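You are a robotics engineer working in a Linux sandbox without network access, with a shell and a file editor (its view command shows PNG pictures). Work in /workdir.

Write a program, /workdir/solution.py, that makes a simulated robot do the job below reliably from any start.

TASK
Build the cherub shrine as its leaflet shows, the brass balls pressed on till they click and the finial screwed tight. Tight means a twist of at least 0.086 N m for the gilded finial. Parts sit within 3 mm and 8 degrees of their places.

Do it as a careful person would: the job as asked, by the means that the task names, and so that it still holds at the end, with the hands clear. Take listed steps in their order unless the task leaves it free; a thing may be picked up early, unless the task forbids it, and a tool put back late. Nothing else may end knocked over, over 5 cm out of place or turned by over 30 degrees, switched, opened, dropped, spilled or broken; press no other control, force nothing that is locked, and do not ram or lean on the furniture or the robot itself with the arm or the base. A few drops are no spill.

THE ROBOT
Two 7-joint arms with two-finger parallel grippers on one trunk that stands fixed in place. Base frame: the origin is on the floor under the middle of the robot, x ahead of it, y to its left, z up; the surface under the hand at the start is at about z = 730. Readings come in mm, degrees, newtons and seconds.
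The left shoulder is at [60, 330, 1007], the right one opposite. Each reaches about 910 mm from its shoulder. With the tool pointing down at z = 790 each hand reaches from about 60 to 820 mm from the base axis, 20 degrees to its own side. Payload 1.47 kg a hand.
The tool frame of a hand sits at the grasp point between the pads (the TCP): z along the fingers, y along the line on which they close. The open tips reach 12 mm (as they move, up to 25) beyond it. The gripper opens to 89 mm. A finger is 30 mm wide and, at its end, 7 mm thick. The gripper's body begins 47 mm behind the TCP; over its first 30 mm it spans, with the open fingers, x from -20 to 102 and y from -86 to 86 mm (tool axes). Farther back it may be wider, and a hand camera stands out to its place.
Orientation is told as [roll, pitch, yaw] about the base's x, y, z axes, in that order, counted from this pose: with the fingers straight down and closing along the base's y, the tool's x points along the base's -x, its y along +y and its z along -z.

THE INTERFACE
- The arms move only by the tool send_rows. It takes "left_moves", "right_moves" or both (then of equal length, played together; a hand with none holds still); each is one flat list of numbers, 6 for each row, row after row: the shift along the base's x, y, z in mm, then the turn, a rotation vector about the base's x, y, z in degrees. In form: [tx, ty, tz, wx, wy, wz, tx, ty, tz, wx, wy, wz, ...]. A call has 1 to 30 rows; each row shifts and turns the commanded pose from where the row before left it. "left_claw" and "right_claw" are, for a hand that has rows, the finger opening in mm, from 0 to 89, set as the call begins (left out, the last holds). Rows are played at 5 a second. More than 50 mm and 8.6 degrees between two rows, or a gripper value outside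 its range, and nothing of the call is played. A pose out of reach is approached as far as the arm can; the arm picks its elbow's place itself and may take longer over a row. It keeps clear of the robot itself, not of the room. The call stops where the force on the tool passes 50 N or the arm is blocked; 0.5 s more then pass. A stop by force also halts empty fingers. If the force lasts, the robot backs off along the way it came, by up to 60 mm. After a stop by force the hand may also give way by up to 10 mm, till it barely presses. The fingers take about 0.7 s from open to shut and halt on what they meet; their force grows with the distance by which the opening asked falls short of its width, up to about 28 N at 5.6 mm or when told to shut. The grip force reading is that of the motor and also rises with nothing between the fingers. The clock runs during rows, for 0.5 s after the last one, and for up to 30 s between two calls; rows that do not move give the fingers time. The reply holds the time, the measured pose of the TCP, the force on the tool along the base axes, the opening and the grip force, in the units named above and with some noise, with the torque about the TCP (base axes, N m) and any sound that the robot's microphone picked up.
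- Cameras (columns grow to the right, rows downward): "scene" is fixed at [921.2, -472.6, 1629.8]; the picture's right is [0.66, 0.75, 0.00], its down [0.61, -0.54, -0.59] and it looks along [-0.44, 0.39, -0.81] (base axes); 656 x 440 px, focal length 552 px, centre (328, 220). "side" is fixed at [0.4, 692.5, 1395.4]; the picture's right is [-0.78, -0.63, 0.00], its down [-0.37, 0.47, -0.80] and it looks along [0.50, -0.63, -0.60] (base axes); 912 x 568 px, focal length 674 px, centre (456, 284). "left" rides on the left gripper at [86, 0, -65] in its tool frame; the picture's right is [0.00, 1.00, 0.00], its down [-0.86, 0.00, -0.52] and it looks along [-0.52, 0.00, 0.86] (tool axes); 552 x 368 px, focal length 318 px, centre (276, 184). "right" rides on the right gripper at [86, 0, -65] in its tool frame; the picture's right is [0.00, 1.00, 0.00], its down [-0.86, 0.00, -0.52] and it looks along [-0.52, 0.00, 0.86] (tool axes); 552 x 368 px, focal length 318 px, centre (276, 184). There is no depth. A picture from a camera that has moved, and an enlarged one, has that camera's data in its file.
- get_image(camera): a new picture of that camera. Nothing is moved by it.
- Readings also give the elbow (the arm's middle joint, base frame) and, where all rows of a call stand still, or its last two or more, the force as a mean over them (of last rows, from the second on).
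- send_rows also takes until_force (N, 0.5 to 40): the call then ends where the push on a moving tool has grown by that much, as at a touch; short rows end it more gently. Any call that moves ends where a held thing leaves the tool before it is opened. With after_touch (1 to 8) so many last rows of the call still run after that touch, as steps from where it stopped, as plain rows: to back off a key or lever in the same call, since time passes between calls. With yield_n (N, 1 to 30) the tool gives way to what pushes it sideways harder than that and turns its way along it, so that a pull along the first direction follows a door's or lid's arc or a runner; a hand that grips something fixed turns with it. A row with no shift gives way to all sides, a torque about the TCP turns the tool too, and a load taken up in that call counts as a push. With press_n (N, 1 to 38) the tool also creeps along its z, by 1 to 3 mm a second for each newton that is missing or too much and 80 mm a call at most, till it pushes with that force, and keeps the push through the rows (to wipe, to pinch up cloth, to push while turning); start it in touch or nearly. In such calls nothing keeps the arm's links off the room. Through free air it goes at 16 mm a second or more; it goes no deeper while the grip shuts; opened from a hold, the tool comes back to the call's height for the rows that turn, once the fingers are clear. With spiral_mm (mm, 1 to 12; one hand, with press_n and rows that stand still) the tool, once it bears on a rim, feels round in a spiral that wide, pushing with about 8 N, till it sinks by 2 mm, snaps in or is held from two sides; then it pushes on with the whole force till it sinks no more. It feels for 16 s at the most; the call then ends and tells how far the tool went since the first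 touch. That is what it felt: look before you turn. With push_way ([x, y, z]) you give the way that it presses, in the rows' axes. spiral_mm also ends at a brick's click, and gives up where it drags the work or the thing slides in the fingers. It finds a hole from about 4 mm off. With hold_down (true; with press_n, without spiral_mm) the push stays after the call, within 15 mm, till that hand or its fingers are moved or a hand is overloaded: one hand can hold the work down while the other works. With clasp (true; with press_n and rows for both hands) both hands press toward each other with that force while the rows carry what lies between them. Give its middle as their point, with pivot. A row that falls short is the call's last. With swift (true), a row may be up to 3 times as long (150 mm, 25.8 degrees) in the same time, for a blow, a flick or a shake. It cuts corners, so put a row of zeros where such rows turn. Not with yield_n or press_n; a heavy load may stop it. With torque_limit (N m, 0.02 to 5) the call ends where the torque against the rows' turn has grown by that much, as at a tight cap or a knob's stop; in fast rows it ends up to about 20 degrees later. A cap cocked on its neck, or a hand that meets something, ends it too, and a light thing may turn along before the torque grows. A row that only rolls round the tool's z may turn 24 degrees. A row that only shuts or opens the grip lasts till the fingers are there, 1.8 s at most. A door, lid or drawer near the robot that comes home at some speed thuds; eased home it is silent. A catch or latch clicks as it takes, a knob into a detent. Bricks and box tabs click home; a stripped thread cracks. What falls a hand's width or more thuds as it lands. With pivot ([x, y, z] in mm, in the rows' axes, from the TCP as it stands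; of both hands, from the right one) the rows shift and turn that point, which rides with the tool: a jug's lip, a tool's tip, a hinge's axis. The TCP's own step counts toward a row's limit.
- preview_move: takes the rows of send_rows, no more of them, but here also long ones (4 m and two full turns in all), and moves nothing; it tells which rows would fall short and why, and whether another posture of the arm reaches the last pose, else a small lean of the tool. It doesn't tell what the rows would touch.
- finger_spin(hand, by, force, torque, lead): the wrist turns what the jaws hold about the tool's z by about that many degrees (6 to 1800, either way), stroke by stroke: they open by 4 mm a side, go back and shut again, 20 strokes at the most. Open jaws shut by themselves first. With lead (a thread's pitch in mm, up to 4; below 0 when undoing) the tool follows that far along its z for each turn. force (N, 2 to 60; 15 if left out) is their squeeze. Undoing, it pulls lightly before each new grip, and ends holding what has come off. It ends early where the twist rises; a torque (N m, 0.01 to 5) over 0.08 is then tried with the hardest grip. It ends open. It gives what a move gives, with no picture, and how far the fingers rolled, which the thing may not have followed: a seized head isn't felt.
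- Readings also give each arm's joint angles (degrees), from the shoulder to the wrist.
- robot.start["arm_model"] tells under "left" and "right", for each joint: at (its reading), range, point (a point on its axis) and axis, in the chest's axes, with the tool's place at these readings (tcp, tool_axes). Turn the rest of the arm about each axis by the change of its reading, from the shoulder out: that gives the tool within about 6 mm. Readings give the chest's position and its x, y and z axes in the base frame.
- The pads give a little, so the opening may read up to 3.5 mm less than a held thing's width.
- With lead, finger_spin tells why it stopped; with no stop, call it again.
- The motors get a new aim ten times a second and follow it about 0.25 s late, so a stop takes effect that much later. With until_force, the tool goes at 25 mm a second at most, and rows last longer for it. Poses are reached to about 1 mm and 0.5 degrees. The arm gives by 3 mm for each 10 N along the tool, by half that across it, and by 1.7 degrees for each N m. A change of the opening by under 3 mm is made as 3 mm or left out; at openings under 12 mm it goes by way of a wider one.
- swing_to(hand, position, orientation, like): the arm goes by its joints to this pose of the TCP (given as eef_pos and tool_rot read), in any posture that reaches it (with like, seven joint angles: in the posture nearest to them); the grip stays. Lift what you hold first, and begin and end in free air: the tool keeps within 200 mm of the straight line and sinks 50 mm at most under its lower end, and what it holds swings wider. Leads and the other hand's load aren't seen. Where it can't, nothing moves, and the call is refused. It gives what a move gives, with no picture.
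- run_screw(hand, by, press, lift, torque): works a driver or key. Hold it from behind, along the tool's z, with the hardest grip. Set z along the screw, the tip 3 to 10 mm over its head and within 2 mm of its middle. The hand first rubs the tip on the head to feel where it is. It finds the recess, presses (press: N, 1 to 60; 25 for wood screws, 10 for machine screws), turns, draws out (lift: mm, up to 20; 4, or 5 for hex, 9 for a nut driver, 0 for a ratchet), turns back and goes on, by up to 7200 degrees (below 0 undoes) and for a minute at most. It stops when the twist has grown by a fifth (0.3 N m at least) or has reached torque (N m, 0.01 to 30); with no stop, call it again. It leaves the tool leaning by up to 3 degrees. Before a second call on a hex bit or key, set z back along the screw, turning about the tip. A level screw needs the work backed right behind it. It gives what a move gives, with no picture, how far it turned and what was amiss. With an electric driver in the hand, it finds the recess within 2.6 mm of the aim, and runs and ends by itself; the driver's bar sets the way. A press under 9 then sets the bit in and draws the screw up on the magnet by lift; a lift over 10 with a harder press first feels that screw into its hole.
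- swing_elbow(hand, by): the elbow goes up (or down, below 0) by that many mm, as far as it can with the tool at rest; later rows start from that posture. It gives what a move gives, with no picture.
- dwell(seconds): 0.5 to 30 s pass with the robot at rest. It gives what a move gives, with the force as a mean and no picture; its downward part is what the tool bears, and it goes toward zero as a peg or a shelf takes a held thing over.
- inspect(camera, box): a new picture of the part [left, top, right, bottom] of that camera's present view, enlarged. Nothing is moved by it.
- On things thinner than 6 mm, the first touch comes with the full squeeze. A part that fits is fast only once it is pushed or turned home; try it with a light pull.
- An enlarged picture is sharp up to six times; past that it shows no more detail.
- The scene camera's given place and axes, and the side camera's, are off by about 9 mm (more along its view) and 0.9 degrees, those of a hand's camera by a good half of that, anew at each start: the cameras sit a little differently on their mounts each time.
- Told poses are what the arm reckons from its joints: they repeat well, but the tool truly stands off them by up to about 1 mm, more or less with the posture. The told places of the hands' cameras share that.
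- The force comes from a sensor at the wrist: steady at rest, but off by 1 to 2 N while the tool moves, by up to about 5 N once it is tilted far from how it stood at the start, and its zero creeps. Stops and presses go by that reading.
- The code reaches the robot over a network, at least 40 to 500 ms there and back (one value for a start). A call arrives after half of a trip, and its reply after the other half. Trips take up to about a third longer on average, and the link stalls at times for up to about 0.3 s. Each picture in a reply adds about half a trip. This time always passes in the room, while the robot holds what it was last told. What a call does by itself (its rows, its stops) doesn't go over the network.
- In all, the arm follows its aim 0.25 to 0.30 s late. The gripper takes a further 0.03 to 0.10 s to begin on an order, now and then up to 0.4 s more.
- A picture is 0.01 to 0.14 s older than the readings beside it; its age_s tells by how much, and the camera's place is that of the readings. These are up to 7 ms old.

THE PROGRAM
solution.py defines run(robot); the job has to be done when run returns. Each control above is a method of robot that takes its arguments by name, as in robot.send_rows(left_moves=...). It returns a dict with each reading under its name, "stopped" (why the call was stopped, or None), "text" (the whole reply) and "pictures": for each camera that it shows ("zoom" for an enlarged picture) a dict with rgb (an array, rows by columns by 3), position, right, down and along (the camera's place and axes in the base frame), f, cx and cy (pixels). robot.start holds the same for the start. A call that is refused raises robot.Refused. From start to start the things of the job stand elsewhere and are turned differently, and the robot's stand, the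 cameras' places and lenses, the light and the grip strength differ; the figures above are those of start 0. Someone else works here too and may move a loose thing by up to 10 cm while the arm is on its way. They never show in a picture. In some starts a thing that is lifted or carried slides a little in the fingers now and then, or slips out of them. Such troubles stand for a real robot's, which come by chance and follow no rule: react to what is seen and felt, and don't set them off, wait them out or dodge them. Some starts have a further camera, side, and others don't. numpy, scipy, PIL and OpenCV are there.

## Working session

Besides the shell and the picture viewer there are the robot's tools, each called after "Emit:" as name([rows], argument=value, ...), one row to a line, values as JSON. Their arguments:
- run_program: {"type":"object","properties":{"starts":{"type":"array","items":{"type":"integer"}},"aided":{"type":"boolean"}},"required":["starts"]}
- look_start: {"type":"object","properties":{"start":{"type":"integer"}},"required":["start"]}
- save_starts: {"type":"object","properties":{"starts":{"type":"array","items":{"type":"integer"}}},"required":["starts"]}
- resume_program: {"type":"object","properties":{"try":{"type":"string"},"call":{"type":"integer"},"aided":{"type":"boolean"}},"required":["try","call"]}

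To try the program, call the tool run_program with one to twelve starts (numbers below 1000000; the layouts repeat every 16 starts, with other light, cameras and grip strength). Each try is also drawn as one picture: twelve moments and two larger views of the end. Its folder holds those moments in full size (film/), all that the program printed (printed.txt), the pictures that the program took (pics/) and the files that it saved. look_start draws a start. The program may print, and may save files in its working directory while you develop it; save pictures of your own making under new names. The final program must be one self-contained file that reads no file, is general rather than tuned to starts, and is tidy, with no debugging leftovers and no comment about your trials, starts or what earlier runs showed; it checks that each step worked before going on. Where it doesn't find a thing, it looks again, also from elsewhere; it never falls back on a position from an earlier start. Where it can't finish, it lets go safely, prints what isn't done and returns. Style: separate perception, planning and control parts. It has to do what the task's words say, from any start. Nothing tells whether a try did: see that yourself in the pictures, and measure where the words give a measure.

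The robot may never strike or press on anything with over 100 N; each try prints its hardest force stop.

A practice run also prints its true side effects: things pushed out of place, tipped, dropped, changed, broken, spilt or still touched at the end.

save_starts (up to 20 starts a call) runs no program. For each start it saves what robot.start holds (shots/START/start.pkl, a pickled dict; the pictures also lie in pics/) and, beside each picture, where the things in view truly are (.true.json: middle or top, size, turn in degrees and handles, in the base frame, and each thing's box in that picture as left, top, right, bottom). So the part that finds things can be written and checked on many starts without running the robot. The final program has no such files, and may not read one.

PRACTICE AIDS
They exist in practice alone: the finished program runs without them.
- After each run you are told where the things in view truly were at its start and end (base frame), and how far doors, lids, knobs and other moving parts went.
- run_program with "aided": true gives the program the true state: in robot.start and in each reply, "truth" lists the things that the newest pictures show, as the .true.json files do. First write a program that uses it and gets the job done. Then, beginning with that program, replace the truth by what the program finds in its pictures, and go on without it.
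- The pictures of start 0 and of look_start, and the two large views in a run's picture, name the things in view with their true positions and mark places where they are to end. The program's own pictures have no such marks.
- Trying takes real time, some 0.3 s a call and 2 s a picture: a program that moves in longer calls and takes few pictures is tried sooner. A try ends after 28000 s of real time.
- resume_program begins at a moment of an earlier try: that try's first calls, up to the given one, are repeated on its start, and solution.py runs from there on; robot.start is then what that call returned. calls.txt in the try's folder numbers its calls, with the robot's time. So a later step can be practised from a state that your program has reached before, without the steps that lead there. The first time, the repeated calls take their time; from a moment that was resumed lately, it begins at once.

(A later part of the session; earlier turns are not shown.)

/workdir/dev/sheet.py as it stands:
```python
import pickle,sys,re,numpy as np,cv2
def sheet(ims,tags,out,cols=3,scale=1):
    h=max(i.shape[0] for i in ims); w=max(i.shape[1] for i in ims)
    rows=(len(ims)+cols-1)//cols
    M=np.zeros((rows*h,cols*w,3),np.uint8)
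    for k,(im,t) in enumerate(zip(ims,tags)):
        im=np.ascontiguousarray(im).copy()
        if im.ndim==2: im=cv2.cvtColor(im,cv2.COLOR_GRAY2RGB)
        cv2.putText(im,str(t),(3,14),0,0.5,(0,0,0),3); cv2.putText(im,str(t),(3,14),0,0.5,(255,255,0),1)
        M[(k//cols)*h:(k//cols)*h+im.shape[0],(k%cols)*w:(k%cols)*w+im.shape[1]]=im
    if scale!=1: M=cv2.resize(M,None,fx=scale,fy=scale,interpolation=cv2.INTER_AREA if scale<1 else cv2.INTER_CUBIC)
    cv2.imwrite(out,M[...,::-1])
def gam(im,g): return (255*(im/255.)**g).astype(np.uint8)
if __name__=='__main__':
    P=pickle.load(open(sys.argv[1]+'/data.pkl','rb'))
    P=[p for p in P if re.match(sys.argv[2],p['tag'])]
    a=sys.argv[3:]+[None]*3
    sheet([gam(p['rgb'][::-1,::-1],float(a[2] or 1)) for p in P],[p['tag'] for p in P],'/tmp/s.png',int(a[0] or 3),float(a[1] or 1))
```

```bash
cd /workdir; cat src/55_grasp.py src/70_hand.py
```

```text
# ---------------------------------------------------------------------------
# Planning: grasps, and the moves that bring a part to its seat
# ---------------------------------------------------------------------------

TILTS = np.arange(-150, 151, 7.5)
STANDOFF = 70.0
LIFT = 30.0
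REGRASP_COST = 25.0
BLIND_COST = 12.0


@dataclass(eq=False)
class Grasp:
    """The tool's pose in a part's frame, and the width that it holds."""

    tool: np.ndarray
    width: float
    cost: float

    @property
    def opening(self):
        return min(self.width + 11, WIDEST)


@lru_cache(maxsize=None)
def grasps_of(kind):
    grasps = []
    for grip in kind.grips:
        pads = [(0, depth) for depth in grip.depths] + [(side * aside, grip.depths[-1]) for aside in grip.asides for side in SIDES]
        for flip, (aside, depth) in itertools.product([0] if kind.round else [0, 180], pads):
            tools = (shift(*grip.centre) @ turn(*grip.turned) @ turn(z=flip) @ DOWN @ [turn(y=tilt) for tilt in TILTS]
                     @ shift(aside, 0, depth - tip_reach(grip.width)))
            room = clearance(carried_balls(tools, hand_balls(grip.width + 5)), [Body(kind.shape, np.eye(4))], 1)
            cost = grip.cost + 0.4 * (grip.depths[0] - depth + abs(aside))
            grasps += [Grasp(tool, grip.width, cost) for tool in tools[room > 0.7]]
    return grasps


def equivalents(thing):
    """The poses that a part can be said to have, given its symmetry and the panel's play in a slot."""
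    if thing.kind is PANEL:
        return thing.pose @ [turned(np.eye(4), (lean, 0, 0), 100 * UP) for lean in (0, -2, 2)]
    if not thing.kind.round:
        return thing.pose[None]
    poses = []
    for pose in [thing.pose, thing.pose @ turned(np.eye(4), (180, 0, 0), thing.shape.middle)][:1 + thing.kind.reversible]:
        row, step = (0, 15) if abs(pose[2, 2]) > 0.9 else (2, 180)
        first = np.degrees(np.arctan2(pose[row, 1], pose[row, 0]))
        poses += [pose @ turn(z=first + spin) for spin in range(0, 360, step)]
    return np.array(poses)


def leanings(thing):
    """The poses in which a part can be let go so that it comes to rest as it does.

    A round part may lean on its rim, since it rights itself.
    """
    if not thing.kind.round:
        return equivalents(thing)
    corners, most = thing.shape.corners, 24
    if abs(thing.pose[2, 2]) > 0.9:
        rim = corners[corners[:, 2] < 0.1, 0].max()
        most = min(most, 0.6 * np.degrees(np.arctan2(rim, thing.shape.middle[2])))
    under = np.r_[thing.middle[:2], thing.corners[:, 2].min()]
    poses = [turned(pose, side * most * pose[:3, 1], under) for side in (0, *SIDES) for pose in equivalents(thing)]
    return np.array([shift(z=under[2] - transform(pose, corners)[:, 2].min()) @ pose for pose in poses])


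def robot_bodies(arm, arms):
    """What of the robot is in an arm's way while the other arm rests."""
    return [TRUNK] + [each.column for each in arms] + [each.parked for each in arms if each is not arm]


def strain(spare):
    """The cost of coming near the end of an arm's range."""
    return np.where(spare > 3, 60 / np.clip(spare, 3, 30) - 2, np.inf)


def access(arm, kind, poses, bodies, sunk):
    """For each grasp of a part: the least cost of the arm's holding it at one of the poses, and the tool's pose.

    The hand comes or goes along its fingers when empty. With the part it goes straight up or
    down, at least as far as the part is `sunk` into its seat.
    """
    grasps = grasps_of(kind)
    askew = abs(abs(poses[:, 2, 2]) - abs(poses[0, 2, 2])) > 1e-4
    middle = transform(poses[0], kind.shape.middle)
    tools = poses @ np.array([grasp.tool for grasp in grasps])[:, None]
    openings = np.repeat([grasp.opening for grasp in grasps], tools.shape[1])
    flat = tools.reshape(-1, 4, 4)
    lean = angle_between(flat[:, :3, 2], -UP)
    spares, rooms, stance = np.full(len(flat), 90.0), np.where(lean < 65, 8.0, 0), np.zeros((len(flat), 7))
    for back, up in ((0, 0), (STANDOFF, 0), (0, sunk + LIFT), (0, sunk + 3), (10, 0), (30, 0)):
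        live = np.flatnonzero((rooms > 0.8) & (spares > 3))
        poses = shift(z=up) @ flat[live] @ shift(z=-back)
        if max(back, up - sunk) > 10:
            poses = arm.within_reach(poses)
        postures, spare = arm.postures(poses)
        if not back + up:
            stance[live] = postures
        spares[live] = np.minimum(spares[live], spare * (abs(postures - stance[live]).max(1) < 45))
        for opening in set(openings[live]):
            same = (openings[live] == opening) & (spares[live] > 3)
            balls = np.concatenate([carried_balls(poses[same], hand_balls(opening)), arm.balls(postures[same])], 1)
            room = clearance(balls, bodies, 8) if back + up else 8.0 * (clearance(balls, bodies, 1) > 0.8)
            rooms[live[same]] = np.minimum(rooms[live[same]], room)
    costs = np.where(rooms > 0.8, 0.1 * lean + strain(spares) + 24 / np.maximum(rooms, 0.8) - 3, np.inf)
    live = np.flatnonzero(np.isfinite(costs))
    eyes = (flat[live] @ shift(z=-STANDOFF) @ CAMERA)[:, :3, 3]
    sights = middle + 0.6 * kind.shape.radius * unit(eyes - middle)
    costs[live] += BLIND_COST * np.any([body.hides(sights, eyes) for body in bodies], axis=0)
    costs = costs.reshape(tools.shape[:2]) + 3 * askew
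    return costs.min(1), tools[range(len(tools)), costs.argmin(1)]


@dataclass
class Move:
    """One arm takes a part and leaves it as `goal`."""

    cost: float
    arm: Arm
    thing: Thing
    goal: Thing
    grasp: Grasp
    pick: np.ndarray
    place: np.ndarray


NO_MOVE = Move(np.inf, *[None] * 6)


def free_places(scene, thing, count):
    """Places on the board, apart from each other, with room to set a part down and take it again."""
    margin = 0.7 * thing.shape.radius + 25
    axes = [np.arange(-half + margin, half - margin, 12) for half in BOARD.shape.high[:2]]
    places = transform(scene.board.pose, np.stack(np.meshgrid(*axes, 0), -1).reshape(-1, 3))
    others = scene.hiders([scene.board, thing])
    room = np.min([body.distance(places + 8 * UP, 1) for body in others], axis=0) - 0.8 * thing.shape.radius
    others += [scene.seat(step) for step in STEPS[len(scene.shrine):]]
    headroom = np.min([body.distance(places + 120 * UP, 1) for body in others], axis=0)
    merits = np.minimum(room, 50) + 0.4 * np.minimum(headroom, 150) - 0.08 * length(places[:, :2] - (470, 0))
    merits[room < 12] = -np.inf
    chosen = []
    while len(chosen) < count and np.isfinite(merits.max()):
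        chosen.append(places[merits.argmax()])
        merits[length(places - chosen[-1]) < 110] = -np.inf
    return chosen


class Planner:
    """Finds the moves that bring a part to a seat, in the scene as it stands."""

    def __init__(self, scene, arms, seat=None):
        self.scene, self.arms, self.seat, self._known = scene, arms, seat, {}

    def _access(self, arm, part, thing, variants):
        if (arm, thing, variants) not in self._known:
            bodies = self.scene.bodies([part]) + robot_bodies(arm, self.arms)
            costs, tools = access(arm, thing.kind, variants(thing), bodies, self.scene.sunk(thing))
            if thing is self.seat:
                lean = angle_between(tools[:, :3, 2], -UP)
                costs += 0.012 * lean ** 2
                off_axis = length((tools[:, :3, 3] - thing.middle)[:, :2])
                most = {FINIAL: 2, BALL: 16, CASE: 16}.get(thing.kind, np.inf)
                costs[np.maximum(lean, off_axis) > most] = np.inf
            self._known[arm, thing, variants] = costs, tools
        return self._known[arm, thing, variants]

    def holding(self, holder, part, grasp):
        """Takes note that an arm holds a part already."""
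        for arm in self.arms:
            costs = [0 if arm is holder and other is grasp else np.inf for other in grasps_of(part.kind)]
            self._known[arm, part, equivalents] = np.array(costs), [None] * len(costs)

    def move(self, part, start, goal):
        """The cheapest single move of a part from one pose to another."""
        grasps, moves = grasps_of(part.kind), []
        for arm in self.arms:
            taking, picks = self._access(arm, part, start, equivalents)
            leaving, places = self._access(arm, part, goal, equivalents if goal is self.seat else leanings)
            costs = taking + leaving + [grasp.cost for grasp in grasps]
            best = costs.argmin()
            moves.append(Move(costs[best], arm, start, goal, grasps[best], picks[best], places[best]))
        return min(moves, key=lambda move: move.cost)

    def stopovers(self, part, rest):
        """The part as it could be set down on the way."""
        yaws = [0] if part.kind.round and rest == STANDING else range(0, 360, 45)
        return [part.at(shift(*place) @ turn(z=yaw) @ resting(part.kind, rest))
                for place in free_places(self.scene, part, 3) for yaw in yaws]

    def move_aside(self, part, rests):
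        """The cheapest move that leaves a part on a free place."""
        goals = [goal for rest in rests for goal in self.stopovers(part, rest)]
        return min((self.move(part, part, goal) for goal in goals), key=lambda move: move.cost, default=NO_MOVE)

    def first_move(self, parts):
        """The first move on the cheapest way of any of the parts to the seat, with the whole way's cost."""
        remaining = {self.seat: 0.0}

        def onward(part, start):
            moves = [self.move(part, start, goal) for goal, cost in remaining.items() if np.isfinite(cost)]
            moves = [replace(move, cost=move.cost + remaining[move.goal]) for move in moves]
            return min(moves, key=lambda move: move.cost)

        lying = LYING if self.seat.kind.round or parts[0].pose[2, 1] > 0 else ON_ITS_BACK
        rests = [rest for rest in (STANDING, lying) if rest in self.seat.kind.rests]
        for hops, rest in enumerate((*rests, None), 1):
            best = min((onward(part, part) for part in parts), key=lambda move: move.cost)
            if best.cost < hops * (REGRASP_COST + 8) or rest is None:
                return best
            remaining.update({stopover: REGRASP_COST + onward(best.thing, stopover).cost
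                              for stopover in self.stopovers(best.thing, rest)})


def one_of_pair(scene, arms, pair):
    """Of two like parts for the next two steps, the one to use first so that the other can follow."""
    def cost_of(order):
        future, cost = copy.copy(scene), 0
        for part in order:
            seat = future.seat(STEPS[len(future.shrine)])
            cost += min(Planner(future, arms, seat).first_move([part]).cost, 2000 if part is order[0] else 1000)
            future.shrine, future.loose = [*future.shrine, seat], [each for each in future.loose if each is not part]
        return cost

    return min(pair, pair[::-1], key=cost_of)[0]


def tool_for(held, goal, near):
    """The tool's pose, close to `near`, that brings a part held in its frame to a goal."""
    if not held.kind.round:
        return goal.pose @ inverse(held.pose)
    axis, wanted = (near @ held.pose)[:3, 2], goal.pose[:3, 2]
    tool = turned(near, unit(np.cross(axis, wanted)) * angle_between(axis, wanted))
    return shift(*goal.middle - transform(tool, held.middle)) @ tool
# ---------------------------------------------------------------------------
# Control: one hand's moves, grip and camera
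# ---------------------------------------------------------------------------

COMPLIANCE = np.array([0.15, 0.15, 0.28])


class Setback(Exception):
    """Something didn't go as planned. `lost` is a thing that has to be found again."""

    def __init__(self, message, lost=None):
        super().__init__(message)
        self.lost = lost


class Refusal(Setback):
    """The robot would not do what it was told."""


class Bump(Setback):
    """An arm has met something that wasn't known to be there."""


class Link:
    """The robot's controls, its newest readings and the sounds that it has heard."""

    def __init__(self, robot):
        self.robot, self.readings, self.heard = robot, dict(robot.start), []

    def call(self, control, **arguments):
        try:
            reply = getattr(self.robot, control)(**arguments)
        except self.robot.Refused as refusal:
            raise Refusal(f"{control} was refused: {refusal}") from refusal
        self.readings.update(reply)
        if reply.get("heard"):
            self.heard.append(str(reply["heard"]))
        return reply


class Hand:
    """A gripper with its camera. `held` is the part in it, in the tool's frame, and `grasp` how it is held."""

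    def __init__(self, link, side):
        self.link, self.side, self.arm = link, side, Arm(side, link.readings)
        self.lens = link.readings["pictures"][side]
        self.mount, self.cast, self.held, self.grasp = CAMERA, (0, 0), None, None

    def reading(self, name):
        return np.array(self.link.readings[f"{self.side}_{name}"], float)

    @property
    def tool(self):
        roll, pitch, yaw = self.reading("tool_rot")
        return shift(*self.reading("eef_pos")) @ turn(z=yaw) @ turn(y=pitch) @ turn(x=roll) @ DOWN

    @property
    def gap(self):
        return float(self.reading("finger_gap"))

    @property
    def resting(self):
        return length(self.way_to(self.arm.rest)) < 10

    @property
    def part(self):
        """The part in the hand, where it is now."""
        return self.held.at(self.tool @ self.held.pose)

    def _move(self, control, **arguments):
        reply = self.link.call(control, **arguments)
        if self.held and ("left the tool" in (reply["stopped"] or "") or self.gap < 0.4 * self.grasp.width):
            part, self.held = self.part, None
            self.settle()
            if self.gap > 1.5:  # The closing fingers have caught it by another part of it.
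                self.lower(60, 2)
                self.let_go()
            raise Setback(f"the {part.kind.name} slipped out of the fingers", part)
        return reply

    def play(self, rows, claw=None, **options):
        options[f"{self.side}_moves"] = np.ravel(rows).round(3).tolist()
        if claw is not None:
            options[f"{self.side}_claw"] = float(claw)
        return self._move("send_rows", **options)

    def set_gap(self, opening):
        if abs(opening - self.gap) > 2:
            self.play(np.zeros((2, 6)), opening)

    def way_to(self, goal):
        return np.r_[(goal - self.tool)[:3, 3], turn_between(self.tool, goal)]

    def slide(self, *goals, pace=15.0, **options):
        """Goes straight from pose to pose, by about `pace` mm a row."""
        poses = [self.tool, *goals]
        ways = [np.r_[(end - start)[:3, 3], turn_between(start, end)] for start, end in zip(poses, poses[1:])]
        counts = np.array([max(length(way[:3]) / pace, length(way[3:]) / 5) for way in ways])
        counts = (counts * min(1, (30 - len(ways)) / (counts.sum() + 1e-9))).astype(int) + 1
        return self.play(np.repeat(ways / counts[:, None], counts, 0), **options)

    def must_be_at(self, tool, lost=None):
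        if length(self.way_to(tool)[:3]) > 3:
            self.arm.shun(tool)
            raise Setback(f"the {self.side} hand was held up", lost)

    def align(self, tool):
        """Edges toward a pose till the held part's foot is within its play of it."""
        foot = self.held.foot
        self.slide(tool, pace=6)
        for _ in range(7):
            if length((transform(tool, foot) - transform(self.tool, foot))[:, :2]).max() < self.held.kind.play:
                break
            self.play([0.6 * self.way_to(tool)])
        self.must_be_at(tool)

    def lower(self, depth, force):
        """Goes straight down, slowly where it begins and ends, and stops at a touch."""
        count = int(min(depth, 12 + (depth - 12) / 3)) + 1
        from_end = np.minimum(np.arange(count), np.arange(count)[::-1])
        sizes = np.clip(from_end - 4, 1, 4)
        return self.play(np.outer(sizes / sizes.sum(), (0, 0, -depth, 0, 0, 0)), until_force=force)

    def push_down(self, force, rows=8, give=1.5):
        """Presses down, giving way to the sides so that the push stays straight."""
        self.play(np.zeros((rows, 6)), press_n=force, push_way=[0, 0, -1], yield_n=give)

    def feel_round(self):
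        """Goes round in a small spiral, pressing lightly, till the held part sinks."""
        self.play(np.zeros((3, 6)), press_n=8, push_way=[0, 0, -1], spiral_mm=3)

    def ease(self, free_force):
        """Gives way till the hand bears no more than it did in free air."""
        for _ in range(2):
            push = self.reading("force") - free_force
            if length(push) > 4:
                self.play([[*push * COMPLIANCE, 0, 0, 0]])

    def let_go(self):
        self.held = None
        self.set_gap(self.grasp.opening)

    def beside(self, tool, back=0.0, up=0.0):
        """A pose behind or above another, as far as the arm reaches."""
        pose = shift(z=up) @ tool @ shift(z=-back)
        return self.arm.within_reach(pose[None])[0]

    def back_off(self):
        tool = self.tool
        self.slide(tool @ shift(z=-10), self.beside(tool, back=30), self.beside(tool, back=STANDOFF))

    def _swing(self, tool, posture):
        angles = Rotation.from_matrix((tool @ DOWN)[:3, :3]).as_euler("xyz", degrees=True)
        self._move("swing_to", hand=self.side, position=tool[:3, 3].tolist(), orientation=angles.tolist(),
                   like=posture.tolist())
        if length(self.way_to(tool)) > 8:
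            self.arm.shun(tool)
            raise Bump(f"the {self.side} arm was held up on its way")

    def swing(self, goal):
        """Goes to a pose by the joints; if that is refused, feels its way along the same path by rows."""
        start, end = self.reading("joint angles"), self.arm.postures(goal[None])[0][0]
        with suppress(Refusal):
            self._swing(goal, end)
            return
        postures = np.linspace(start, end, int(abs(end - start).max() / 12) + 2)[1:]
        for posture, tool in zip(postures, [*self.arm.tools(postures)[:-1], goal]):
            self.slide(tool, pace=5, until_force=8)
            if length(self.way_to(tool)) > 8:
                self.arm.shun(goal)
                raise Setback(f"the {self.side} arm finds no way")
            with suppress(Refusal):
                self._swing(tool, posture)  # Brings the elbow back to where it was planned.

    def settle(self):
        self._move("dwell", seconds=0.5)

    def picture(self, box=None):
        if box is None:
            return self.link.call("get_image", camera=self.side)["pictures"][self.side]
        return self.link.call("inspect", camera=self.side, box=[float(edge) for edge in box])["pictures"]["zoom"]

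    def view(self, box=None):
        picture, tool = self.picture(box), self.tool
        axes = np.column_stack([picture[axis] for axis in ("right", "down", "along")])
        tool[:3, :3] = Rotation.from_matrix(axes @ CAMERA[:3, :3].T).as_matrix()
        return self.view_at(tool, picture)

    def view_at(self, tool, picture):
        hiders = fingers(self.gap, tool) + ([self.held.at(tool @ self.held.pose)] if self.held else [])
        return View(picture, tool @ self.mount, hiders, cast=self.cast)

    def close_up(self, points, margin=25):
        return self.view(self.box_around(points, margin))

    def box_around(self, points, margin):
        """The part of the camera's view, shaped like the whole, that shows points with a margin in pixels."""
        pixels = View(self.lens, self.tool @ self.mount).project(points)
        whole = np.array(self.lens["rgb"].shape[1::-1])
        low, high = np.clip([pixels.min(0) - margin, pixels.max(0) + margin], 0, whole)
        size = whole * np.clip(((high - low) / whole).max(), 1 / 5, 1)
        corner = np.clip((low + high - size) / 2, 0, whole - size)
        return np.r_[corner, corner + size]
```

```bash
cd /workdir; cat src/75_look.py; sed -n 1,190p src/80_job.py
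```

```text
# ---------------------------------------------------------------------------
# Control: getting about and looking for things
# ---------------------------------------------------------------------------

QUARTERS = [(left, top, left + 288, top + 192) for top in (0, 176) for left in (0, 264)]
ROUND_THE_BOARD = [(-110, 120), (-110, 360), (130, 360), (110, 120),
                   (110, -120), (110, -330), (-110, -330), (-110, -120)]
ROUND_THE_TABLE = [(0, -240), (-100, -480), (130, -480), (200, -220), (0, 0), (-150, 0),
                   (200, 0), (200, 240), (0, 240), (0, 420)]
SURVEY_DISTANCES = (400, 330, 470)


class Workplace:
    """The two hands and what they know of the scene. One hand works at a time while the other rests."""

    def __init__(self, robot):
        link = Link(robot)
        self.hands = {hand.arm: hand for hand in (Hand(link, "left"), Hand(link, "right"))}
        self.scene, self.vain_hunts, self.studied = None, 0, set()

    def obstacles(self, hand):
        """What is in a hand's way. While a large part is missing, that could stand anywhere."""
        unknown = [Body(HEADROOM, self.scene.board.pose)] if self.missing(LARGE) else []
        return self.scene.bodies() + unknown + robot_bodies(hand.arm, self.hands)

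    def other(self, hand):
        return next(other for other in self.hands.values() if other is not hand)

    def travel(self, hand, goal):
        other, bodies = self.other(hand), self.obstacles(hand)
        if not other.resting:
            bodies += [other.arm.body(other.reading("joint angles")), *([other.part] if other.held else [])]
        poses = route(hand.arm, hand.reading("joint angles"), goal, load_balls(hand.gap, hand.held), bodies)
        if poses is None:
            hand.arm.shun(goal)
            raise Setback(f"the {hand.side} arm has no clear way")
        for pose in poses:
            hand.swing(pose)

    def park(self, hand):
        if not hand.resting:
            self.travel(hand, hand.arm.rest)

    def go(self, hand, goal):
        self.park(self.other(hand))
        if length(hand.way_to(goal)) > 2:
            self.travel(hand, goal)
            hand.settle()

    def get_ready(self):
        """Calibrates the cameras on the fingers and finds the bench."""
        ahead, down = [], []
        for hand in self.hands.values():
            hand.swing(shift(400, 170 * hand.arm.outward, 1180) @ DOWN @ turn(y=-40))
        for hand in self.hands.values():
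            shots = []
            for gap, box in ((60, (96, 128, 456, 368)), (25, (141, 188, 411, 368))):
                hand.set_gap(gap)
                shots.append((hand.view(box), hand.gap))
            hand.mount = camera_mount(shots)
            ahead.append(hand.view())
        for x, y, z in ((330, 170, 1180), (380, 260, 1230), (300, 120, 1250)):
            for hand in self.hands.values():
                hand.slide(shift(x, y * hand.arm.outward, z) @ DOWN, claw=15)
                hand.settle()
                down.append(hand.view())
                hand.cast = down[-1].cast = colour_cast(down[-1])
            self.scene = find_bench(down, ahead)
            if self.scene:
                return
        raise Setback("the board and the leaflet aren't in sight")

    def look_at(self, point, distance, earlier=(), apart=0):
        """Points a free hand's camera at a point, from further off if need be, and gives that hand or None."""
        free = [hand for hand in self.hands.values() if not hand.held]
        for further in (0, 60, 130):
            options = [viewpoint(hand.arm, hand.reading("joint angles"), point, distance + further,
                                 self.obstacles(hand), earlier, apart) for hand in free]
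            hand, (cost, tool) = min(zip(free, options), key=lambda pair: pair[1][0] + 3 * pair[0].resting)
            if np.isfinite(cost):
                self.go(hand, tool)
                return hand
        return None

    def look_round(self, point, distance, detail=None):
        """Views of a point from three sides. Those of a `detail` are enlarged and further apart."""
        views = []
        for _ in range(3):
            if hand := self.look_at(point, distance, [view.eye for view in views], 60 if detail else 30):
                views.append(hand.close_up(detail.corners) if detail else hand.view())
        return views

    def study(self, thing):
        """Makes sure which way round a loose part lies."""
        scene = self.scene
        views = self.look_round(thing.middle, 150 + 1.5 * thing.shape.radius, thing)
        seen, _ = recognise(thing.look_alikes(), views, scene.hiders([thing]), 3)
        if views and seen.support < 0.3:
            raise Setback(f"the {thing.kind.name} isn't where it was", thing)
        scene.loose[scene.loose.index(thing)] = seen
        self.studied.add(seen)

    def show(self, hand):
        """The other hand's view of the part in a hand, told in the holder's frame."""
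        other = self.other(hand)
        holding, looking = showing(hand.arm, hand.reading("joint angles"), hand.held)
        self.go(hand, holding)
        other.set_gap(70)
        self.travel(other, looking)
        other.settle()
        view = other.close_up(np.r_[hand.part.corners, [transform(hand.tool, -20 * UP)]])
        return view.from_tool(inverse(hand.tool) @ view.pose)

    def survey(self, stations, distance):
        views = []
        for station in stations:
            if hand := self.look_at(transform(self.scene.board.pose, (*station, 0)), distance):
                views += map(hand.view, QUARTERS)
        for view in views:
            view.doubt = 0.6
        self.scene.take_stock(views, self.scene.board.middle, 800)

    def search(self, thing, radius):
        """Forgets a thing and looks closely at what lies round its place."""
        if thing in self.scene.loose:
            self.scene.loose.remove(thing)
        centre = np.r_[thing.middle[:2], LEVELS[1] + 0.5 * thing.shape.radius]
        self.scene.take_stock(self.look_round(centre, 170 + 0.8 * radius + 1.5 * thing.shape.radius), centre, radius)

    def surplus(self):
        return self.scene.surplus([hand.held for hand in self.hands.values() if hand.held])

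    def missing(self, kinds):
        surplus = self.surplus()
        return [kind for kind in kinds if surplus[kind] < 0]

    def review(self):
        """While parts are missing, looks closely at what may have been mistaken or passed over."""
        visited = []
        while -self.surplus() and len(visited) < 7:
            surplus = self.surplus()
            colours = {kind.colour for kind in -surplus}
            large = self.missing(LARGE)
            suspects = [thing for thing in self.scene.loose if thing.support < (0.7 if surplus[thing.kind] > 0 else 0.36)]
            suspects.sort(key=lambda thing: thing.support)
            suspects[2:2] = [doubt for doubt in self.scene.doubts
                             if doubt.kind.colour in colours or large and doubt.kind in LARGE][:3]
            suspects = [thing for thing in suspects if all(length(thing.middle - place) > 25 for place in visited)]
            if not suspects:
                break
            visited.append(suspects[0].middle)
            self.search(suspects[0], 50)

    def find_again(self, thing):
        """Finds a thing that has been moved or dropped."""
        if thing.kind is not PLINTH:
            self.search(thing, 170)
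            self.review()
        elif not any(self.scene.find_shrine(self.look_round(thing.middle, distance)) for distance in (400, 480)):
            raise Setback("the shrine is nowhere to be seen", thing)

    def hunt(self, kind):
        """Goes over the table till a part of a kind is known."""
        for stations in (ROUND_THE_BOARD, ROUND_THE_TABLE):
            self.survey(stations, SURVEY_DISTANCES[self.vain_hunts])
            self.review()
            if not -self.surplus():
                break
        if not any(thing.kind is kind for thing in (*self.scene.loose, *self.scene.shrine[:1])):
            self.vain_hunts += 1
            raise Setback(f"no {kind.name} is to be seen")
        self.vain_hunts = 0
# ---------------------------------------------------------------------------
# Control: taking and seating the parts, and the job as a whole
# ---------------------------------------------------------------------------

HOVER = 3.0
ENTERED = {step.kind: 0.35 * step.kind.engagement for step in STEPS} | {BALL: 4.5, WING: 9, FINIAL: 8.5}
PRESSES = (27, 38, 38, 38)
TIGHTENING = 0.11
LEAST_SCREWING = 1000
MOST_SETBACKS = 10


class Builder(Workplace):
    """Carries out the leaflet's steps.

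    `setbacks` counts those of the present step, and `unchecked` is its part while that has been
    let go in its seat but hasn't been seen to sit there.
    """

    def __init__(self, robot):
        super().__init__(robot)
        self.setbacks, self.unchecked, self.faults = 0, None, []

    def pick(self, hand, move):
        thing, scene, name = move.thing, self.scene, move.thing.kind.name
        self.go(hand, hand.beside(move.pick, back=STANDOFF))
        hand.set_gap(move.grasp.opening)
        view, hiders = hand.close_up(thing.corners), scene.hiders([thing])
        seen, result = recognise([thing], [view], hiders, 2)
        if seen.support < 0.3 and result.extent > thing.shape.radius:
            raise Setback(f"the {name} isn't where it was", thing)
        if thing.kind in (BALL, CUP, CANDLE, DECK) and thing not in self.studied:
            rival, _ = recognise([seen.reversed()], [view], hiders, 2)
            if seen.support < max(rival.support - 0.08, 0.5 * (thing.kind is BALL)):
                self.study(thing)
                raise Setback(f"the {name} needed a closer look")
        tool = min(equivalents(seen) @ move.grasp.tool, key=lambda tool: length(turn_between(tool, move.pick)))
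        hand.slide(hand.beside(tool, back=50))
        hand.slide(hand.beside(tool, back=30), tool @ shift(z=-10), tool, pace=4, until_force=6)
        hand.must_be_at(tool, thing)
        hand.set_gap(0)
        if not max(move.grasp.width - 4, 1) < hand.gap < move.grasp.width + (1.3 if thing.kind is BALL else 2.5):
            raise Setback(f"the fingers missed the {name}", thing)
        pose = shift(*(inverse(hand.tool) @ tool)[:3, 3] * (1, 0, 1)) @ inverse(move.grasp.tool)
        if thing.kind is COG:
            pose = pose @ turn(z=yaw_of(inverse(tool @ pose) @ seen.pose))
        hand.held, hand.grasp = seen.at(pose), move.grasp
        scene.loose.remove(thing)
        self.lift(hand, scene.sunk(seen))

    def lift(self, hand, sunk):
        tool = hand.tool
        hand.slide(shift(z=sunk + 3) @ tool, hand.beside(tool, up=sunk + LIFT), pace=7)

    def check_hold(self, hand):
        """Measures how the part sits between the fingers."""
        view = hand.close_up(hand.part.corners).from_tool(hand.mount, fingers(hand.gap))
        result = fit_slid(hand.held, view, hand.gap, anyhow=self.setbacks % 2)
        if result.support > 0.25:
            hand.held = hand.held.at(result.pose)

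    def check_face(self, hand):
        """Has the other hand measure how a flat part sits between the fingers."""
        if edge_on(hand.held, hand.gap):
            result = fit_face(hand.held, self.show(hand), hand.gap)
            if result.support > 0.25:
                hand.held = hand.held.at(result.pose)

    def set_down(self, hand, move):
        self.check_face(hand)
        self.go(hand, hand.beside(move.place, up=STAND_DEPTH + LIFT))
        self.check_hold(hand)
        above = shift(z=6) @ tool_for(hand.held, move.goal.at(move.place @ inverse(move.grasp.tool)), move.place)
        if self.scene.room(above, load_balls(hand.gap)) < 0:
            above = shift(z=6) @ move.place
        hand.slide(above, until_force=8)
        hand.must_be_at(above)
        hand.lower(9, 2.5)
        self.scene.loose.append(move.goal)
        hand.let_go()
        hand.back_off()

    def vantage(self, hand, above, step):
        """A pose that shows the shrine well, and the foot of a dark part against the bright board."""
        scene, rated = self.scene, []
        hosts = [scene.shrine[number] for number in {0, step.host} if not STEPS[number].kind.round]
        for tool in vantages(hand.arm, above, load_balls(hand.gap, hand.held), self.obstacles(hand)):
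            view = hand.view_at(tool, hand.lens)
            merit = 1
            if step.kind in (CASE, PANEL, MEDALLION):
                foot = np.unique(transform(tool, hand.held.foot), axis=0)
                foot = foot[length(foot - view.eye).argsort()[:2]]
                foot = np.linspace(*foot, 5)
                backdrop = np.linspace(foot, view.on_level(view.project(foot), LEVELS[1]), 15).reshape(-1, 3)
                merit = 0.5 + distance_to([scene.leaflet, *scene.shrine], backdrop).min() / 20
            merit = min(merit, *[firmness(host, view, scene.hiders([host]), above[:3, 3]) / 15 for host in hosts])
            if merit >= 1:
                return tool
            rated.append((merit, tool))
        return max(rated, key=lambda pair: pair[0])[1]

    def aim(self, hand, step, near):
        """Measures the part and its seat, and brings the one close above the other."""
        scene, kind = self.scene, step.kind
        self.check_face(hand)
        self.go(hand, self.vantage(hand, hand.beside(near, up=kind.engagement + LIFT), step))
        views = [hand.view()]
        if not scene.follow_host(0, views, (1, 4)):
            raise Setback("the shrine isn't where it was", scene.shrine[0])
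        self.check_hold(hand)
        if step.host:
            views.append(hand.close_up(scene.seat(step).foot + kind.engagement * UP, 40))
            scene.follow_host(step.host, views, (1, 3))
        home = tool_for(hand.held, scene.target(step), near)
        if scene.room(shift(z=kind.engagement + HOVER) @ home, load_balls(hand.gap)) < 0:
            raise Setback(f"the {kind.name} has slid too far in the fingers")
        if length(hand.way_to(hand.beside(home, up=kind.engagement + LIFT))[:3]) > 20:
            self.travel(hand, hand.beside(home, up=kind.engagement + LIFT))
        hand.slide(shift(z=kind.engagement + 9) @ home, pace=8)
        hand.settle()
        close = hand.close_up(np.r_[hand.part.foot, scene.seat(step).foot + kind.engagement * UP], 30)
        close.doubt = 0
        hand.held = hand.held.at(fit_held(hand.held, close.from_tool(hand.mount, fingers(hand.gap)), hand.gap, 0.3).pose)
        scene.follow_host(step.host, [*views, close], (0.6,))

    def peck(self, hand, home, rub):
        """Lowers the part till it touches, lets a chamfer guide it, and gives its height over its seat."""
        kind = hand.held.kind

        def height():
            return -hand.way_to(home)[2]

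        hand.lower(height() + 1.5, 7 if kind.round else 3)
        landing = height()
        if landing > ENTERED[kind] if kind.round else 2.5 < landing < kind.engagement - 3.5:
            hand.push_down(5, rows=5, give=1)
            if ENTERED[kind] < height() < landing - 1.5:
                hand.lower(height() + 1.5, 7)
        if rub and height() > ENTERED[kind]:
            hand.feel_round()
        return height()

    def insert(self, hand, step, near):
        """Lowers the part into its seat, trying further and further aside whenever it lands on the rim.

        A part that sits firmly in the fingers is at last rubbed round on the rim.
        """
        kind = step.kind
        home = tool_for(hand.held, self.scene.target(step), near)
        eye, foot = (hand.tool @ hand.mount)[:3, 3], hand.part.foot
        sight = foot[length(foot - eye).argmin()] - eye
        flat = edge_on(hand.held, hand.gap)
        correction, asides = np.zeros(2), 3 if flat or kind in LARGE else 7
        numbers = (0, 0, *(np.arange(asides) + asides * self.setbacks) % 21 + 1, 0)
        for count, number in enumerate(numbers, 1):
            aside = 0.45 * np.sqrt(number) * np.exp(2.4j * number)
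            offset = correction + (aside.real, aside.imag)
            hand.align(shift(*offset, kind.engagement + HOVER) @ home)
            height = self.peck(hand, home, rub=count == len(numbers) and kind in (DECK, CASE, MEDALLION))
            if height < ENTERED[kind]:
                return
            if not flat:  # One camera can't tell distances well, so a miss in height is one along its line of sight.
                correction = np.clip(height - kind.engagement, -4 if kind.round else -1, 4) * sight[:2] / sight[2]
            hand.slide(shift(z=max(kind.engagement - height, 0) + HOVER + 1) @ hand.tool, pace=3)
        raise Setback(f"the {kind.name} doesn't go into its seat")

    def press_on(self, hand, ball):
        """Presses a ball down with the shut fingertips, harder each time, and tells whether it has clicked."""
        tool = hand.tool
        touching = shift(*ball.middle - transform(tool, (tip_reach(0) + 10) * UP)) @ tool
        hand.slide(tool @ shift(z=-20), shift(z=3) @ touching, pace=8)
        hand.set_gap(0)
        for force in PRESSES:
            hand.push_down(force)
            if length(hand.way_to(touching)[:2]) > 7:  # The fingertips are sliding off.
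                break
            hand.push_down(1)
            sounds = " ".join(hand.link.heard)
            if sounds.rfind("snap") > sounds.rfind("pop"):
                return True
        return False

    def screw_on(self, hand):
        """Spins the finial down and tells whether it has come tight. If it binds early, it is started anew."""
        rolled = 0
        for _ in range(7):
            reply = hand.link.call("finger_spin", hand=hand.side, by=1440, torque=TIGHTENING, lead=1)
            rolled += reply["fingers rolled"]
            if "torque asked for" not in (reply["stopped"] or ""):
                continue
```

```bash
cd /workdir; sed -n 190,400p src/80_job.py; cat dev/x3.py; cat dev/lib.py
```

```text
                continue
            if rolled > LEAST_SCREWING:
                return True
            hand.link.call("finger_spin", hand=hand.side, by=-rolled - 90, lead=-1)
            rolled = 0
        return False

    def seat(self, hand, step, near):
        """Puts the part in the hand into its seat and makes it fast if it is meant to be."""
        scene, kind = self.scene, step.kind
        self.aim(hand, step, near)
        free_force = hand.reading("force")
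        hand.link.heard.clear()
        self.insert(hand, step, near)
        hand.ease(free_force)
        part = hand.part
        tight = kind is FINIAL and self.screw_on(hand)
        self.unchecked = part
        hand.let_go()
        clicked = kind is BALL and self.press_on(hand, part)
        hand.back_off()
        seat = scene.seat(step, part)
        if tight or clicked:
            self.accept(seat)
        elif kind not in (BALL, FINIAL) and (seen := scene.glance_at(seat, hand.close_up(seat.corners))):
            self.accept(seen)

    def check_seat(self, step):
        """Looks from all round at the part that has been let go in its seat."""
        scene, kind, seat = self.scene, step.kind, self.scene.seat(step)
        views = self.look_round(seat.middle, 190 + 1.5 * seat.shape.radius)
        for host in sorted({0, step.host}):
            scene.follow_host(host, views, (1, 4))
        seat, self.unchecked = scene.seat(step, self.unchecked), None
        part = scene.examine(seat, views)
        if part.support < 0.3:
            raise Setback(f"the {kind.name} isn't in its seat", seat)
        if length(part.middle - seat.middle) > (1.8 if kind is BALL else 3.5) or part.angle_to(seat.pose) > 7:
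            scene.loose.append(part)
            raise Setback(f"the {kind.name} hasn't gone home")
        if kind is FINIAL:
            self.faults.append("tightening the finial")
        self.accept(part)

    def accept(self, part):
        self.scene.shrine.append(part)
        self.setbacks, self.unchecked = 0, None

    def put_aside(self, hand):
        """Sets the part in the hand down on a free place and gives it."""
        planner, part = Planner(self.scene, list(self.hands)), hand.part
        planner.holding(hand.arm, part, hand.grasp)
        move = planner.move_aside(part, {STANDING, *part.kind.rests} - {ON_ITS_TIP, UPENDED})
        if np.isinf(move.cost):
            raise Setback(f"there is no room to put the {part.kind.name} down")
        self.set_down(hand, move)
        return move.goal

    def secure(self, part):
        """Stands a part up on a free place, and tells whether there was a way to."""
        move = Planner(self.scene, list(self.hands)).move_aside(part, [STANDING])
        if np.isfinite(move.cost):
            self.pick(self.hands[move.arm], move)
            self.set_down(self.hands[move.arm], move)
        return np.isfinite(move.cost)

    def advance(self, step, parts, holder=None):
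        """Brings one of the parts into the step's seat, or one move nearer to it."""
        scene = self.scene
        if step.kind is WING and len(parts) == 2 and not self.surplus()[WING]:
            parts = [one_of_pair(scene, list(self.hands), parts)]
        planner = Planner(scene, list(self.hands), scene.target(step))
        if holder:
            planner.holding(holder.arm, parts[0], holder.grasp)
        move = planner.first_move(parts)
        if np.isinf(move.cost):
            for arm in self.hands:
                arm.shunned.clear()
            raise Setback(f"there is no way to bring the {step.kind.name} to its seat", None if holder else parts[0])
        hand = self.hands[move.arm]
        if not holder:
            self.pick(hand, move)
        if move.goal is planner.seat:
            self.seat(hand, step, move.place)
        else:
            self.set_down(hand, move)

    def do(self, step):
        """Does what is next for a step."""
        if self.unchecked:
            return self.check_seat(step)
        for hand in self.hands.values():
            if hand.held:
                return self.advance(step, [hand.part], hand) if hand.held.kind is step.kind else self.put_aside(hand)
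        for kind in self.missing(LARGE):
            return self.hunt(kind)
        loose = self.scene.loose
        unclear = [part for part in loose if part.kind is BALL and not part.upright and part not in self.studied]
        if any(self.secure(part) for part in self.scene.at_the_brink() if part not in unclear):
            return None
        if unclear:
            return self.study(unclear[0])
        parts = [part for part in loose if part.kind is step.kind]
        return self.advance(step, parts) if parts else self.hunt(step.kind)

    def get_clear(self, lost=None):
        """Takes a hand that is in among the things back into free air."""
        for hand in self.hands.values():
            if self.scene.room(hand.tool, load_balls(hand.gap, hand.held), [lost] if lost else []) < 12:
                if hand.held:
                    self.lift(hand, 0)
                else:
                    hand.set_gap(min(hand.gap + 8, WIDEST))
                    hand.back_off()

    def recover(self, setback):
        """Gets ready to go on after a setback. A part that keeps giving trouble is put down and looked at anew."""
        self.get_clear(setback.lost)
        if setback.lost:
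            self.find_again(setback.lost)
        elif isinstance(setback, Bump):
            self.survey(ROUND_THE_BOARD, SURVEY_DISTANCES[0])
        for hand in self.hands.values():
            if hand.held and STANDING in hand.held.kind.rests and self.setbacks % 3 == 0:
                part = self.put_aside(hand)
                if part.kind is not MEDALLION:  # Its faces look alike.
                    self.find_again(part)

    def build(self):
        setback = None
        while (done := len(self.scene.shrine)) < len(STEPS):
            try:
                if setback:
                    self.recover(setback)
                setback = None
                self.do(STEPS[done])
            except Setback as trouble:
                print(f"Step {done}: {trouble}.")
                setback, self.setbacks = trouble, self.setbacks + 1
                if self.setbacks > MOST_SETBACKS or self.vain_hunts == len(SURVEY_DISTANCES):
                    return

    def finish(self):
        """Empties the hands and takes them away."""
        for _ in range(4):
            try:
                self.get_clear()
                for hand in sorted(self.hands.values(), key=lambda hand: not hand.held):
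                    if hand.held:
                        self.put_aside(hand)
                    self.park(hand)
                return
            except Setback as trouble:
                print(f"While finishing: {trouble}.")


def run(robot):
    builder = Builder(robot)
    try:
        builder.get_ready()
        builder.build()
        builder.finish()
    except Setback as trouble:
        print(f"Stopped: {trouble}.")
    done = len(builder.scene.shrine) if builder.scene else 0
    undone = builder.faults + [f"seating the {step.kind.name}" for step in STEPS[max(done, 1):]]
    print(f"Not done: {', '.join(undone)}." if undone else "The shrine is built.")

def _resume(robot):
    b = Builder(robot); b.get_ready(); b.hunt(PLINTH)
    rng = np.random.default_rng(int(abs(robot.start['left_eef_pos'][0]*1000+robot.start['pictures']['left']['rgb'].sum())))
    sc = b.scene; names = {WING:'wing', MEDALLION:'medallion', PANEL:'panel', DECK:'deck', CASE:'case', COG:'cog', CANDLE:'little candle'}
    b.missing = lambda kinds: []
    os.makedirs('drops', exist_ok=True)
    for n, kind in enumerate((WING, MEDALLION, PANEL, WING, COG, CANDLE, DECK, CASE)):
        try:
            part = next(t for t in sc.loose if t.kind is kind and t.support != 2)
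            pl = Planner(sc, list(b.hands)); move = pl.move(part, part, part)
            if np.isinf(move.cost): continue
            h = b.hands[move.arm]; b.pick(h, move)
            a = rng.uniform(0, 6.28)
            if rng.random() < .7: p = transform(sc.shrine[0].pose, (100*np.cos(a), 80*np.sin(a), 0))
            else: p = transform(sc.board.pose, (rng.uniform(-40, 130), rng.uniform(-330, -130), 0))
            tool = h.tool
            for up in range(int(rng.uniform(0, 120)), 400, 30):
                goal = h.beside(shift(*(p - h.part.middle)[:2], up) @ tool)
                if sc.room(goal, load_balls(h.gap, h.held)) > 25: break
            b.go(h, goal); lost = h.part; h.held = None
            h.play([[12*np.cos(3*a), 12*np.sin(3*a), 3, 0, 0, 0]]*3, h.gap + 5 if h.gap < 84 else 89); h.set_gap(0); h.set_gap(8)
            centre = np.r_[lost.middle[:2], LEVELS[1] + 0.5 * lost.shape.radius]
            T = []; views = []
            for _ in range(3):
                if hh := b.look_at(centre, 306 + 1.5 * lost.shape.radius, [v.eye for v in views], 30): views.append(hh.view()); T += _H['truth'] or []
            T = [t for t in T if names[kind] in t['name'] and 'centre' in t and all(length(t['centre'] - o.middle) > 8 for o in sc.loose if o.kind is kind)]
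            true = min(T, key=lambda t: length(t['centre'] - centre), default=None); close = []
            before = copy.copy(sc); before.loose = list(sc.loose)
            if true and true['centre'][2] > 700:
                r = lost.shape.radius * .8; lo, hi = true['foot_top_z']; c = true['centre']
                close = b.look_round(np.array(c), 150 + 2 * r, lost.at(shift(*c - lost.middle) @ lost.pose))
                sc.loose.append(Thing(Shape(rod(r * .8, lo - c[2], hi - c[2])), shift(*c), kind, 2))
            _log('DROP', kind.name, true)
            _dump((before, lost, views, close, true), f'drops/{n}.pkl')
        except Setback as e:
            print(kind.name, e)
            for h in b.hands.values():
                if h.held: h.let_go()
            try: b.get_clear()
            except Setback: pass
import glob,sys,pickle,time,os
sys.path.insert(0,'/workdir/dev')
for _f in sorted(glob.glob('/workdir/src/*.py')): exec(compile(open(_f).read(),_f,'exec'))
exec(compile(open('/workdir/dev/harness.py').read(),'harness','exec')); print=_print; ld=_load; dump=_dump; desc=_desc; ovl=_draw
from sheet import sheet,gam
np.set_printoptions(precision=2,suppress=True,linewidth=170)
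def rectify(p,T,xr,yr,s,g=0.6,tick=10):
    X,Y=np.meshgrid(np.arange(xr[0],xr[1],1/s),np.arange(yr[1],yr[0],-1/s))
    W=transform(inverse(p['T'])@T,np.stack([X,Y,0*X],-1))
    uv=W[...,:2]/W[...,2:]*p['f']+[p['cx']-.5,p['cy']-.5]
    im=gam(cv2.remap(p['rgb'],uv.astype('f'),None,cv2.INTER_CUBIC),g); o=im.copy()
    for x in range(-1000,1000,tick):
        if xr[0]<x<xr[1]:
            u=int(round((x-xr[0])*s)); o[:,u]=(255,0,0) if x==0 else (0,255,255)
            if x%(2*tick)==0: cv2.putText(im,str(x),(u-8,im.shape[0]-3),0,.35,(255,0,0),1)
        if yr[0]<x<yr[1]:
            v=int(round((yr[1]-x)*s)); o[v]=(255,0,0) if x==0 else (0,255,255)
            if x%(2*tick)==0: cv2.putText(im,str(x),(0,v+3),0,.35,(255,0,0),1)
    return cv2.addWeighted(im,.8,o,.2,0)
def told(p):
    T=np.eye(4); T[:3]=np.column_stack([p[k] for k in("right","down","along","position")]); return T
def vec(T): return np.r_[T[:3,3],turn_between(np.eye(4),T)]
def mat(x): return shift(*x[:3])@turn(*x[3:])
def load(s): return pickle.load(open(glob.glob(f'/workdir/runs/00[67]_start{s}/data.pkl')[0],'rb'))
def mkview(p,mount):
    T=told(p)@inverse(CAMERA); T[:3,3]=p['read'][p['cam']+'_eef_pos']
    v=View(p,T@mount,fingers(p['read'][p['cam']+'_finger_gap'],T)); v.tool=T; v.tag=p['tag']; v.cam=p['cam']; return v

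def survey_data(s):
    M=pickle.load(open('/workdir/dev/mounts.pkl','rb')); D=load(s); V=[mkview(p,M[s,p['cam']]) for p in D['pics']]
    cast={v.cam:colour_cast(v) for v in V if v.tag=='over'}
    for v in V: v.cast=cast[v.cam]; v.doubt=.6
    return D,V
def rundir(a): return sorted(glob.glob('/workdir/runs/*'+a if '_' in str(a) else f'/workdir/runs/*_start{a}'))[-1]
def ldf(run,pat,sub='fits'): return ld(sorted(glob.glob(f'{rundir(run)}/{sub}/*{pat}*.pkl'))[0])
def zoom(view,point,mm,bodies=(),hiders=(),g=.5,size=500):
    """crop of about mm width round a 3D point, with the bodies' edges dotted"""
    c=view.project(np.array(point,float)); k=size/(mm/view.pixel_size(np.array(point,float))); o=size/2-k*c
    im=cv2.warpAffine(gam(view.rgb,g),np.c_[k*np.eye(2),o],(size,size),flags=cv2.INTER_CUBIC)
    for b,col in zip(bodies,[(255,0,0),(0,255,0),(0,90,255),(255,255,0)]*9):
        t=Trace(b,view,[h for h in (*hiders,*bodies) if h is not b],1500)
        for u in np.round(view.project(transform(b.pose,t.points))*k+o).astype(int):
            if 0<=u[0]<size and 0<=u[1]<size: im[u[1],u[0]]=col
    return im
def show(ims,cols=3,scale=1,tags=None): sheet(ims,tags or range(len(ims)),'/tmp/s.png',cols,scale)
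def trace_find():
    """print every recognise() made by find()"""
    def rec(g,v,h,r):
        t,res=_recognise(g,v,h,r); top=_sys._getframe(1).f_locals.get('top',0)
        print('   try top %.2f'%top,desc(g[0]),len(g),'views',len(v),'->',desc(t),'ext %.0f'%res.extent); return t,res
    globals()['recognise']=rec
def truth(s):
    import json
    out={}
    for f in glob.glob(f'/workdir/shots/{s%16}/pics/*.true.json'):
        d=json.load(open(f))
        for t in (d if isinstance(d,list) else d['things']): out[str(t.get('centre'))]=t
    return list(out.values())
```

```bash
cd /workdir; for r in runs/044_*; do echo $r $(grep -c REFUSED $r/log.txt) $(ls $r/drops | tr '\n' ' '); done; grep -h REFUSED runs/044_*/log.txt | sed 's/.*REFUSED//' | sed 's/[0-9.]\+/N/g' | sort | uniq -c; echo; for r in runs/042_*; do echo $r $(grep -c REFUSED $r/log.txt); done
```

```text
runs/044_start16 5 1.pkl 2.pkl
runs/044_start17 4 1.pkl 3.pkl 5.pkl 7.pkl
runs/044_start18 2 0.pkl 1.pkl 3.pkl 4.pkl 5.pkl 6.pkl
runs/044_start20 5 4.pkl
runs/044_start22 4 0.pkl 1.pkl 4.pkl 6.pkl
runs/044_start23 2 0.pkl 1.pkl 3.pkl 4.pkl 6.pkl
runs/044_start25 2 0.pkl 2.pkl 3.pkl 4.pkl 5.pkl 6.pkl
runs/044_start28 2 1.pkl 3.pkl 4.pkl 5.pkl 6.pkl 7.pkl
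     26  it found no way there; nothing moved

runs/042_start64 2
runs/042_start65 0
runs/042_start66 0
runs/042_start67 0
runs/042_start68 0
runs/042_start69 0
runs/042_start70 0
runs/042_start71 0
runs/042_start72 1
runs/042_start73 1
```

```bash
cd /workdir; grep -n -B8 -A8 -m1 REFUSED runs/044_start16/log.txt | grep -v FIT | cut -c1-330
```

```text
88-69 t73/136 r swing_to  -> [532.3 -209.5 860.5] [0.4 2.2 -90.1] F[0.1 0.1 -0.1] g14.8  
89-70 t74/137 r dwell  -> [532.7 -209.8 860.7] [0.5 2.3 -90.2] F[0.1 0.0 0.1] g14.8  
90-71 r inspect {'box': [113.5, 100.8, 435.6, 315.5]}
92-72 t75/138 r send_rows {moves: 2x[-0.4 0.8 -19.4 0.1 0.0 -0.1]} -> [531.7 -208.8 841.6] [0.5 2.3 -90.2] F[0.1 0.0 0.6] g14.8  
93-73 t79/140 r send_rows {until_force: 6 moves: 15x[1.1 1.9 -50.3 0.1 0.0 -0.1]} -> [532.6 -207.7 791.4] [0.6 2.7 -90.7] F[0.1 -0.2 0.3] g14.8  
94-74 t80/143 r send_rows {moves: 2x[0.0 0.0 0.0 0.0 0.0 0.0] claw: 0.0} -> [532.5 -207.8 791.3] [0.6 2.7 -90.7] F[-0.1 0.0 0.3] g6.0  
95-75 t82/145 r send_rows {moves: 7x[0.0 0.0 44.0 0.0 0.0 0.0]} -> [532.3 -207.7 835.8] [0.6 2.7 -90.7] F[0.2 0.1 -0.4] g6.0  
96:76 swing_to {'position': [587.0, -86.1, 1215.8], 'orientation': [0.6, 2.7, -90.7]} REFUSED it found no way there; nothing moved
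97-77 t85/148 r send_rows {until_force: 8 moves: 12x[35.6 20.3 39.7 0.3 0.0 -0.1]} -> [568.6 -187.0 874.7] [0.6 2.7 -90.7] F[0.2 -0.1 -0.1] g6.0  
98-78 t86/149 r swing_to  -> [568.5 -187.2 874.9] [0.6 2.7 -90.7] F[0.1 -0.1 -0.1] g6.0  
99-79 t88/152 r send_rows {until_force: 8 moves: 11x[27.2 19.5 42.8 0.6 0.1 -0.1]} -> [594.9 -167.6 918.1] [0.3 3.4 -90.7] F[-0.1 -0.1 -0.2] g6.0  
100-80 t89/153 r swing_to  -> [596.3 -168.1 917.6] [0.4 3.4 -90.8] F[0.0 -0.1 -0.2] g6.0  
101-81 t92/155 r send_rows {until_force: 8 moves: 11x[19.2 18.6 44.1 0.0 -0.0 0.0]} -> [614.0 -148.9 961.7] [0.4 3.4 -90.8] F[-0.1 -0.2 -0.5] g6.0  
102-82 t93/156 r swing_to  -> [614.9 -149.4 961.8] [0.4 3.4 -90.8] F[0.1 -0.1 -0.1] g6.0  
103-83 t96/159 r send_rows {until_force: 8 moves: 10x[12.4 16.3 44.6 0.1 0.0 0.1]} -> [627.3 -133.3 1007.0] [0.4 3.4 -90.7] F[0.4 -0.2 -0.3] g6.0  
104-84 t97/159 r swing_to  -> [627.4 -133.7 1006.9] [0.4 3.4 -90.8] F[0.2 -0.2 -0.3] g6.0  
```

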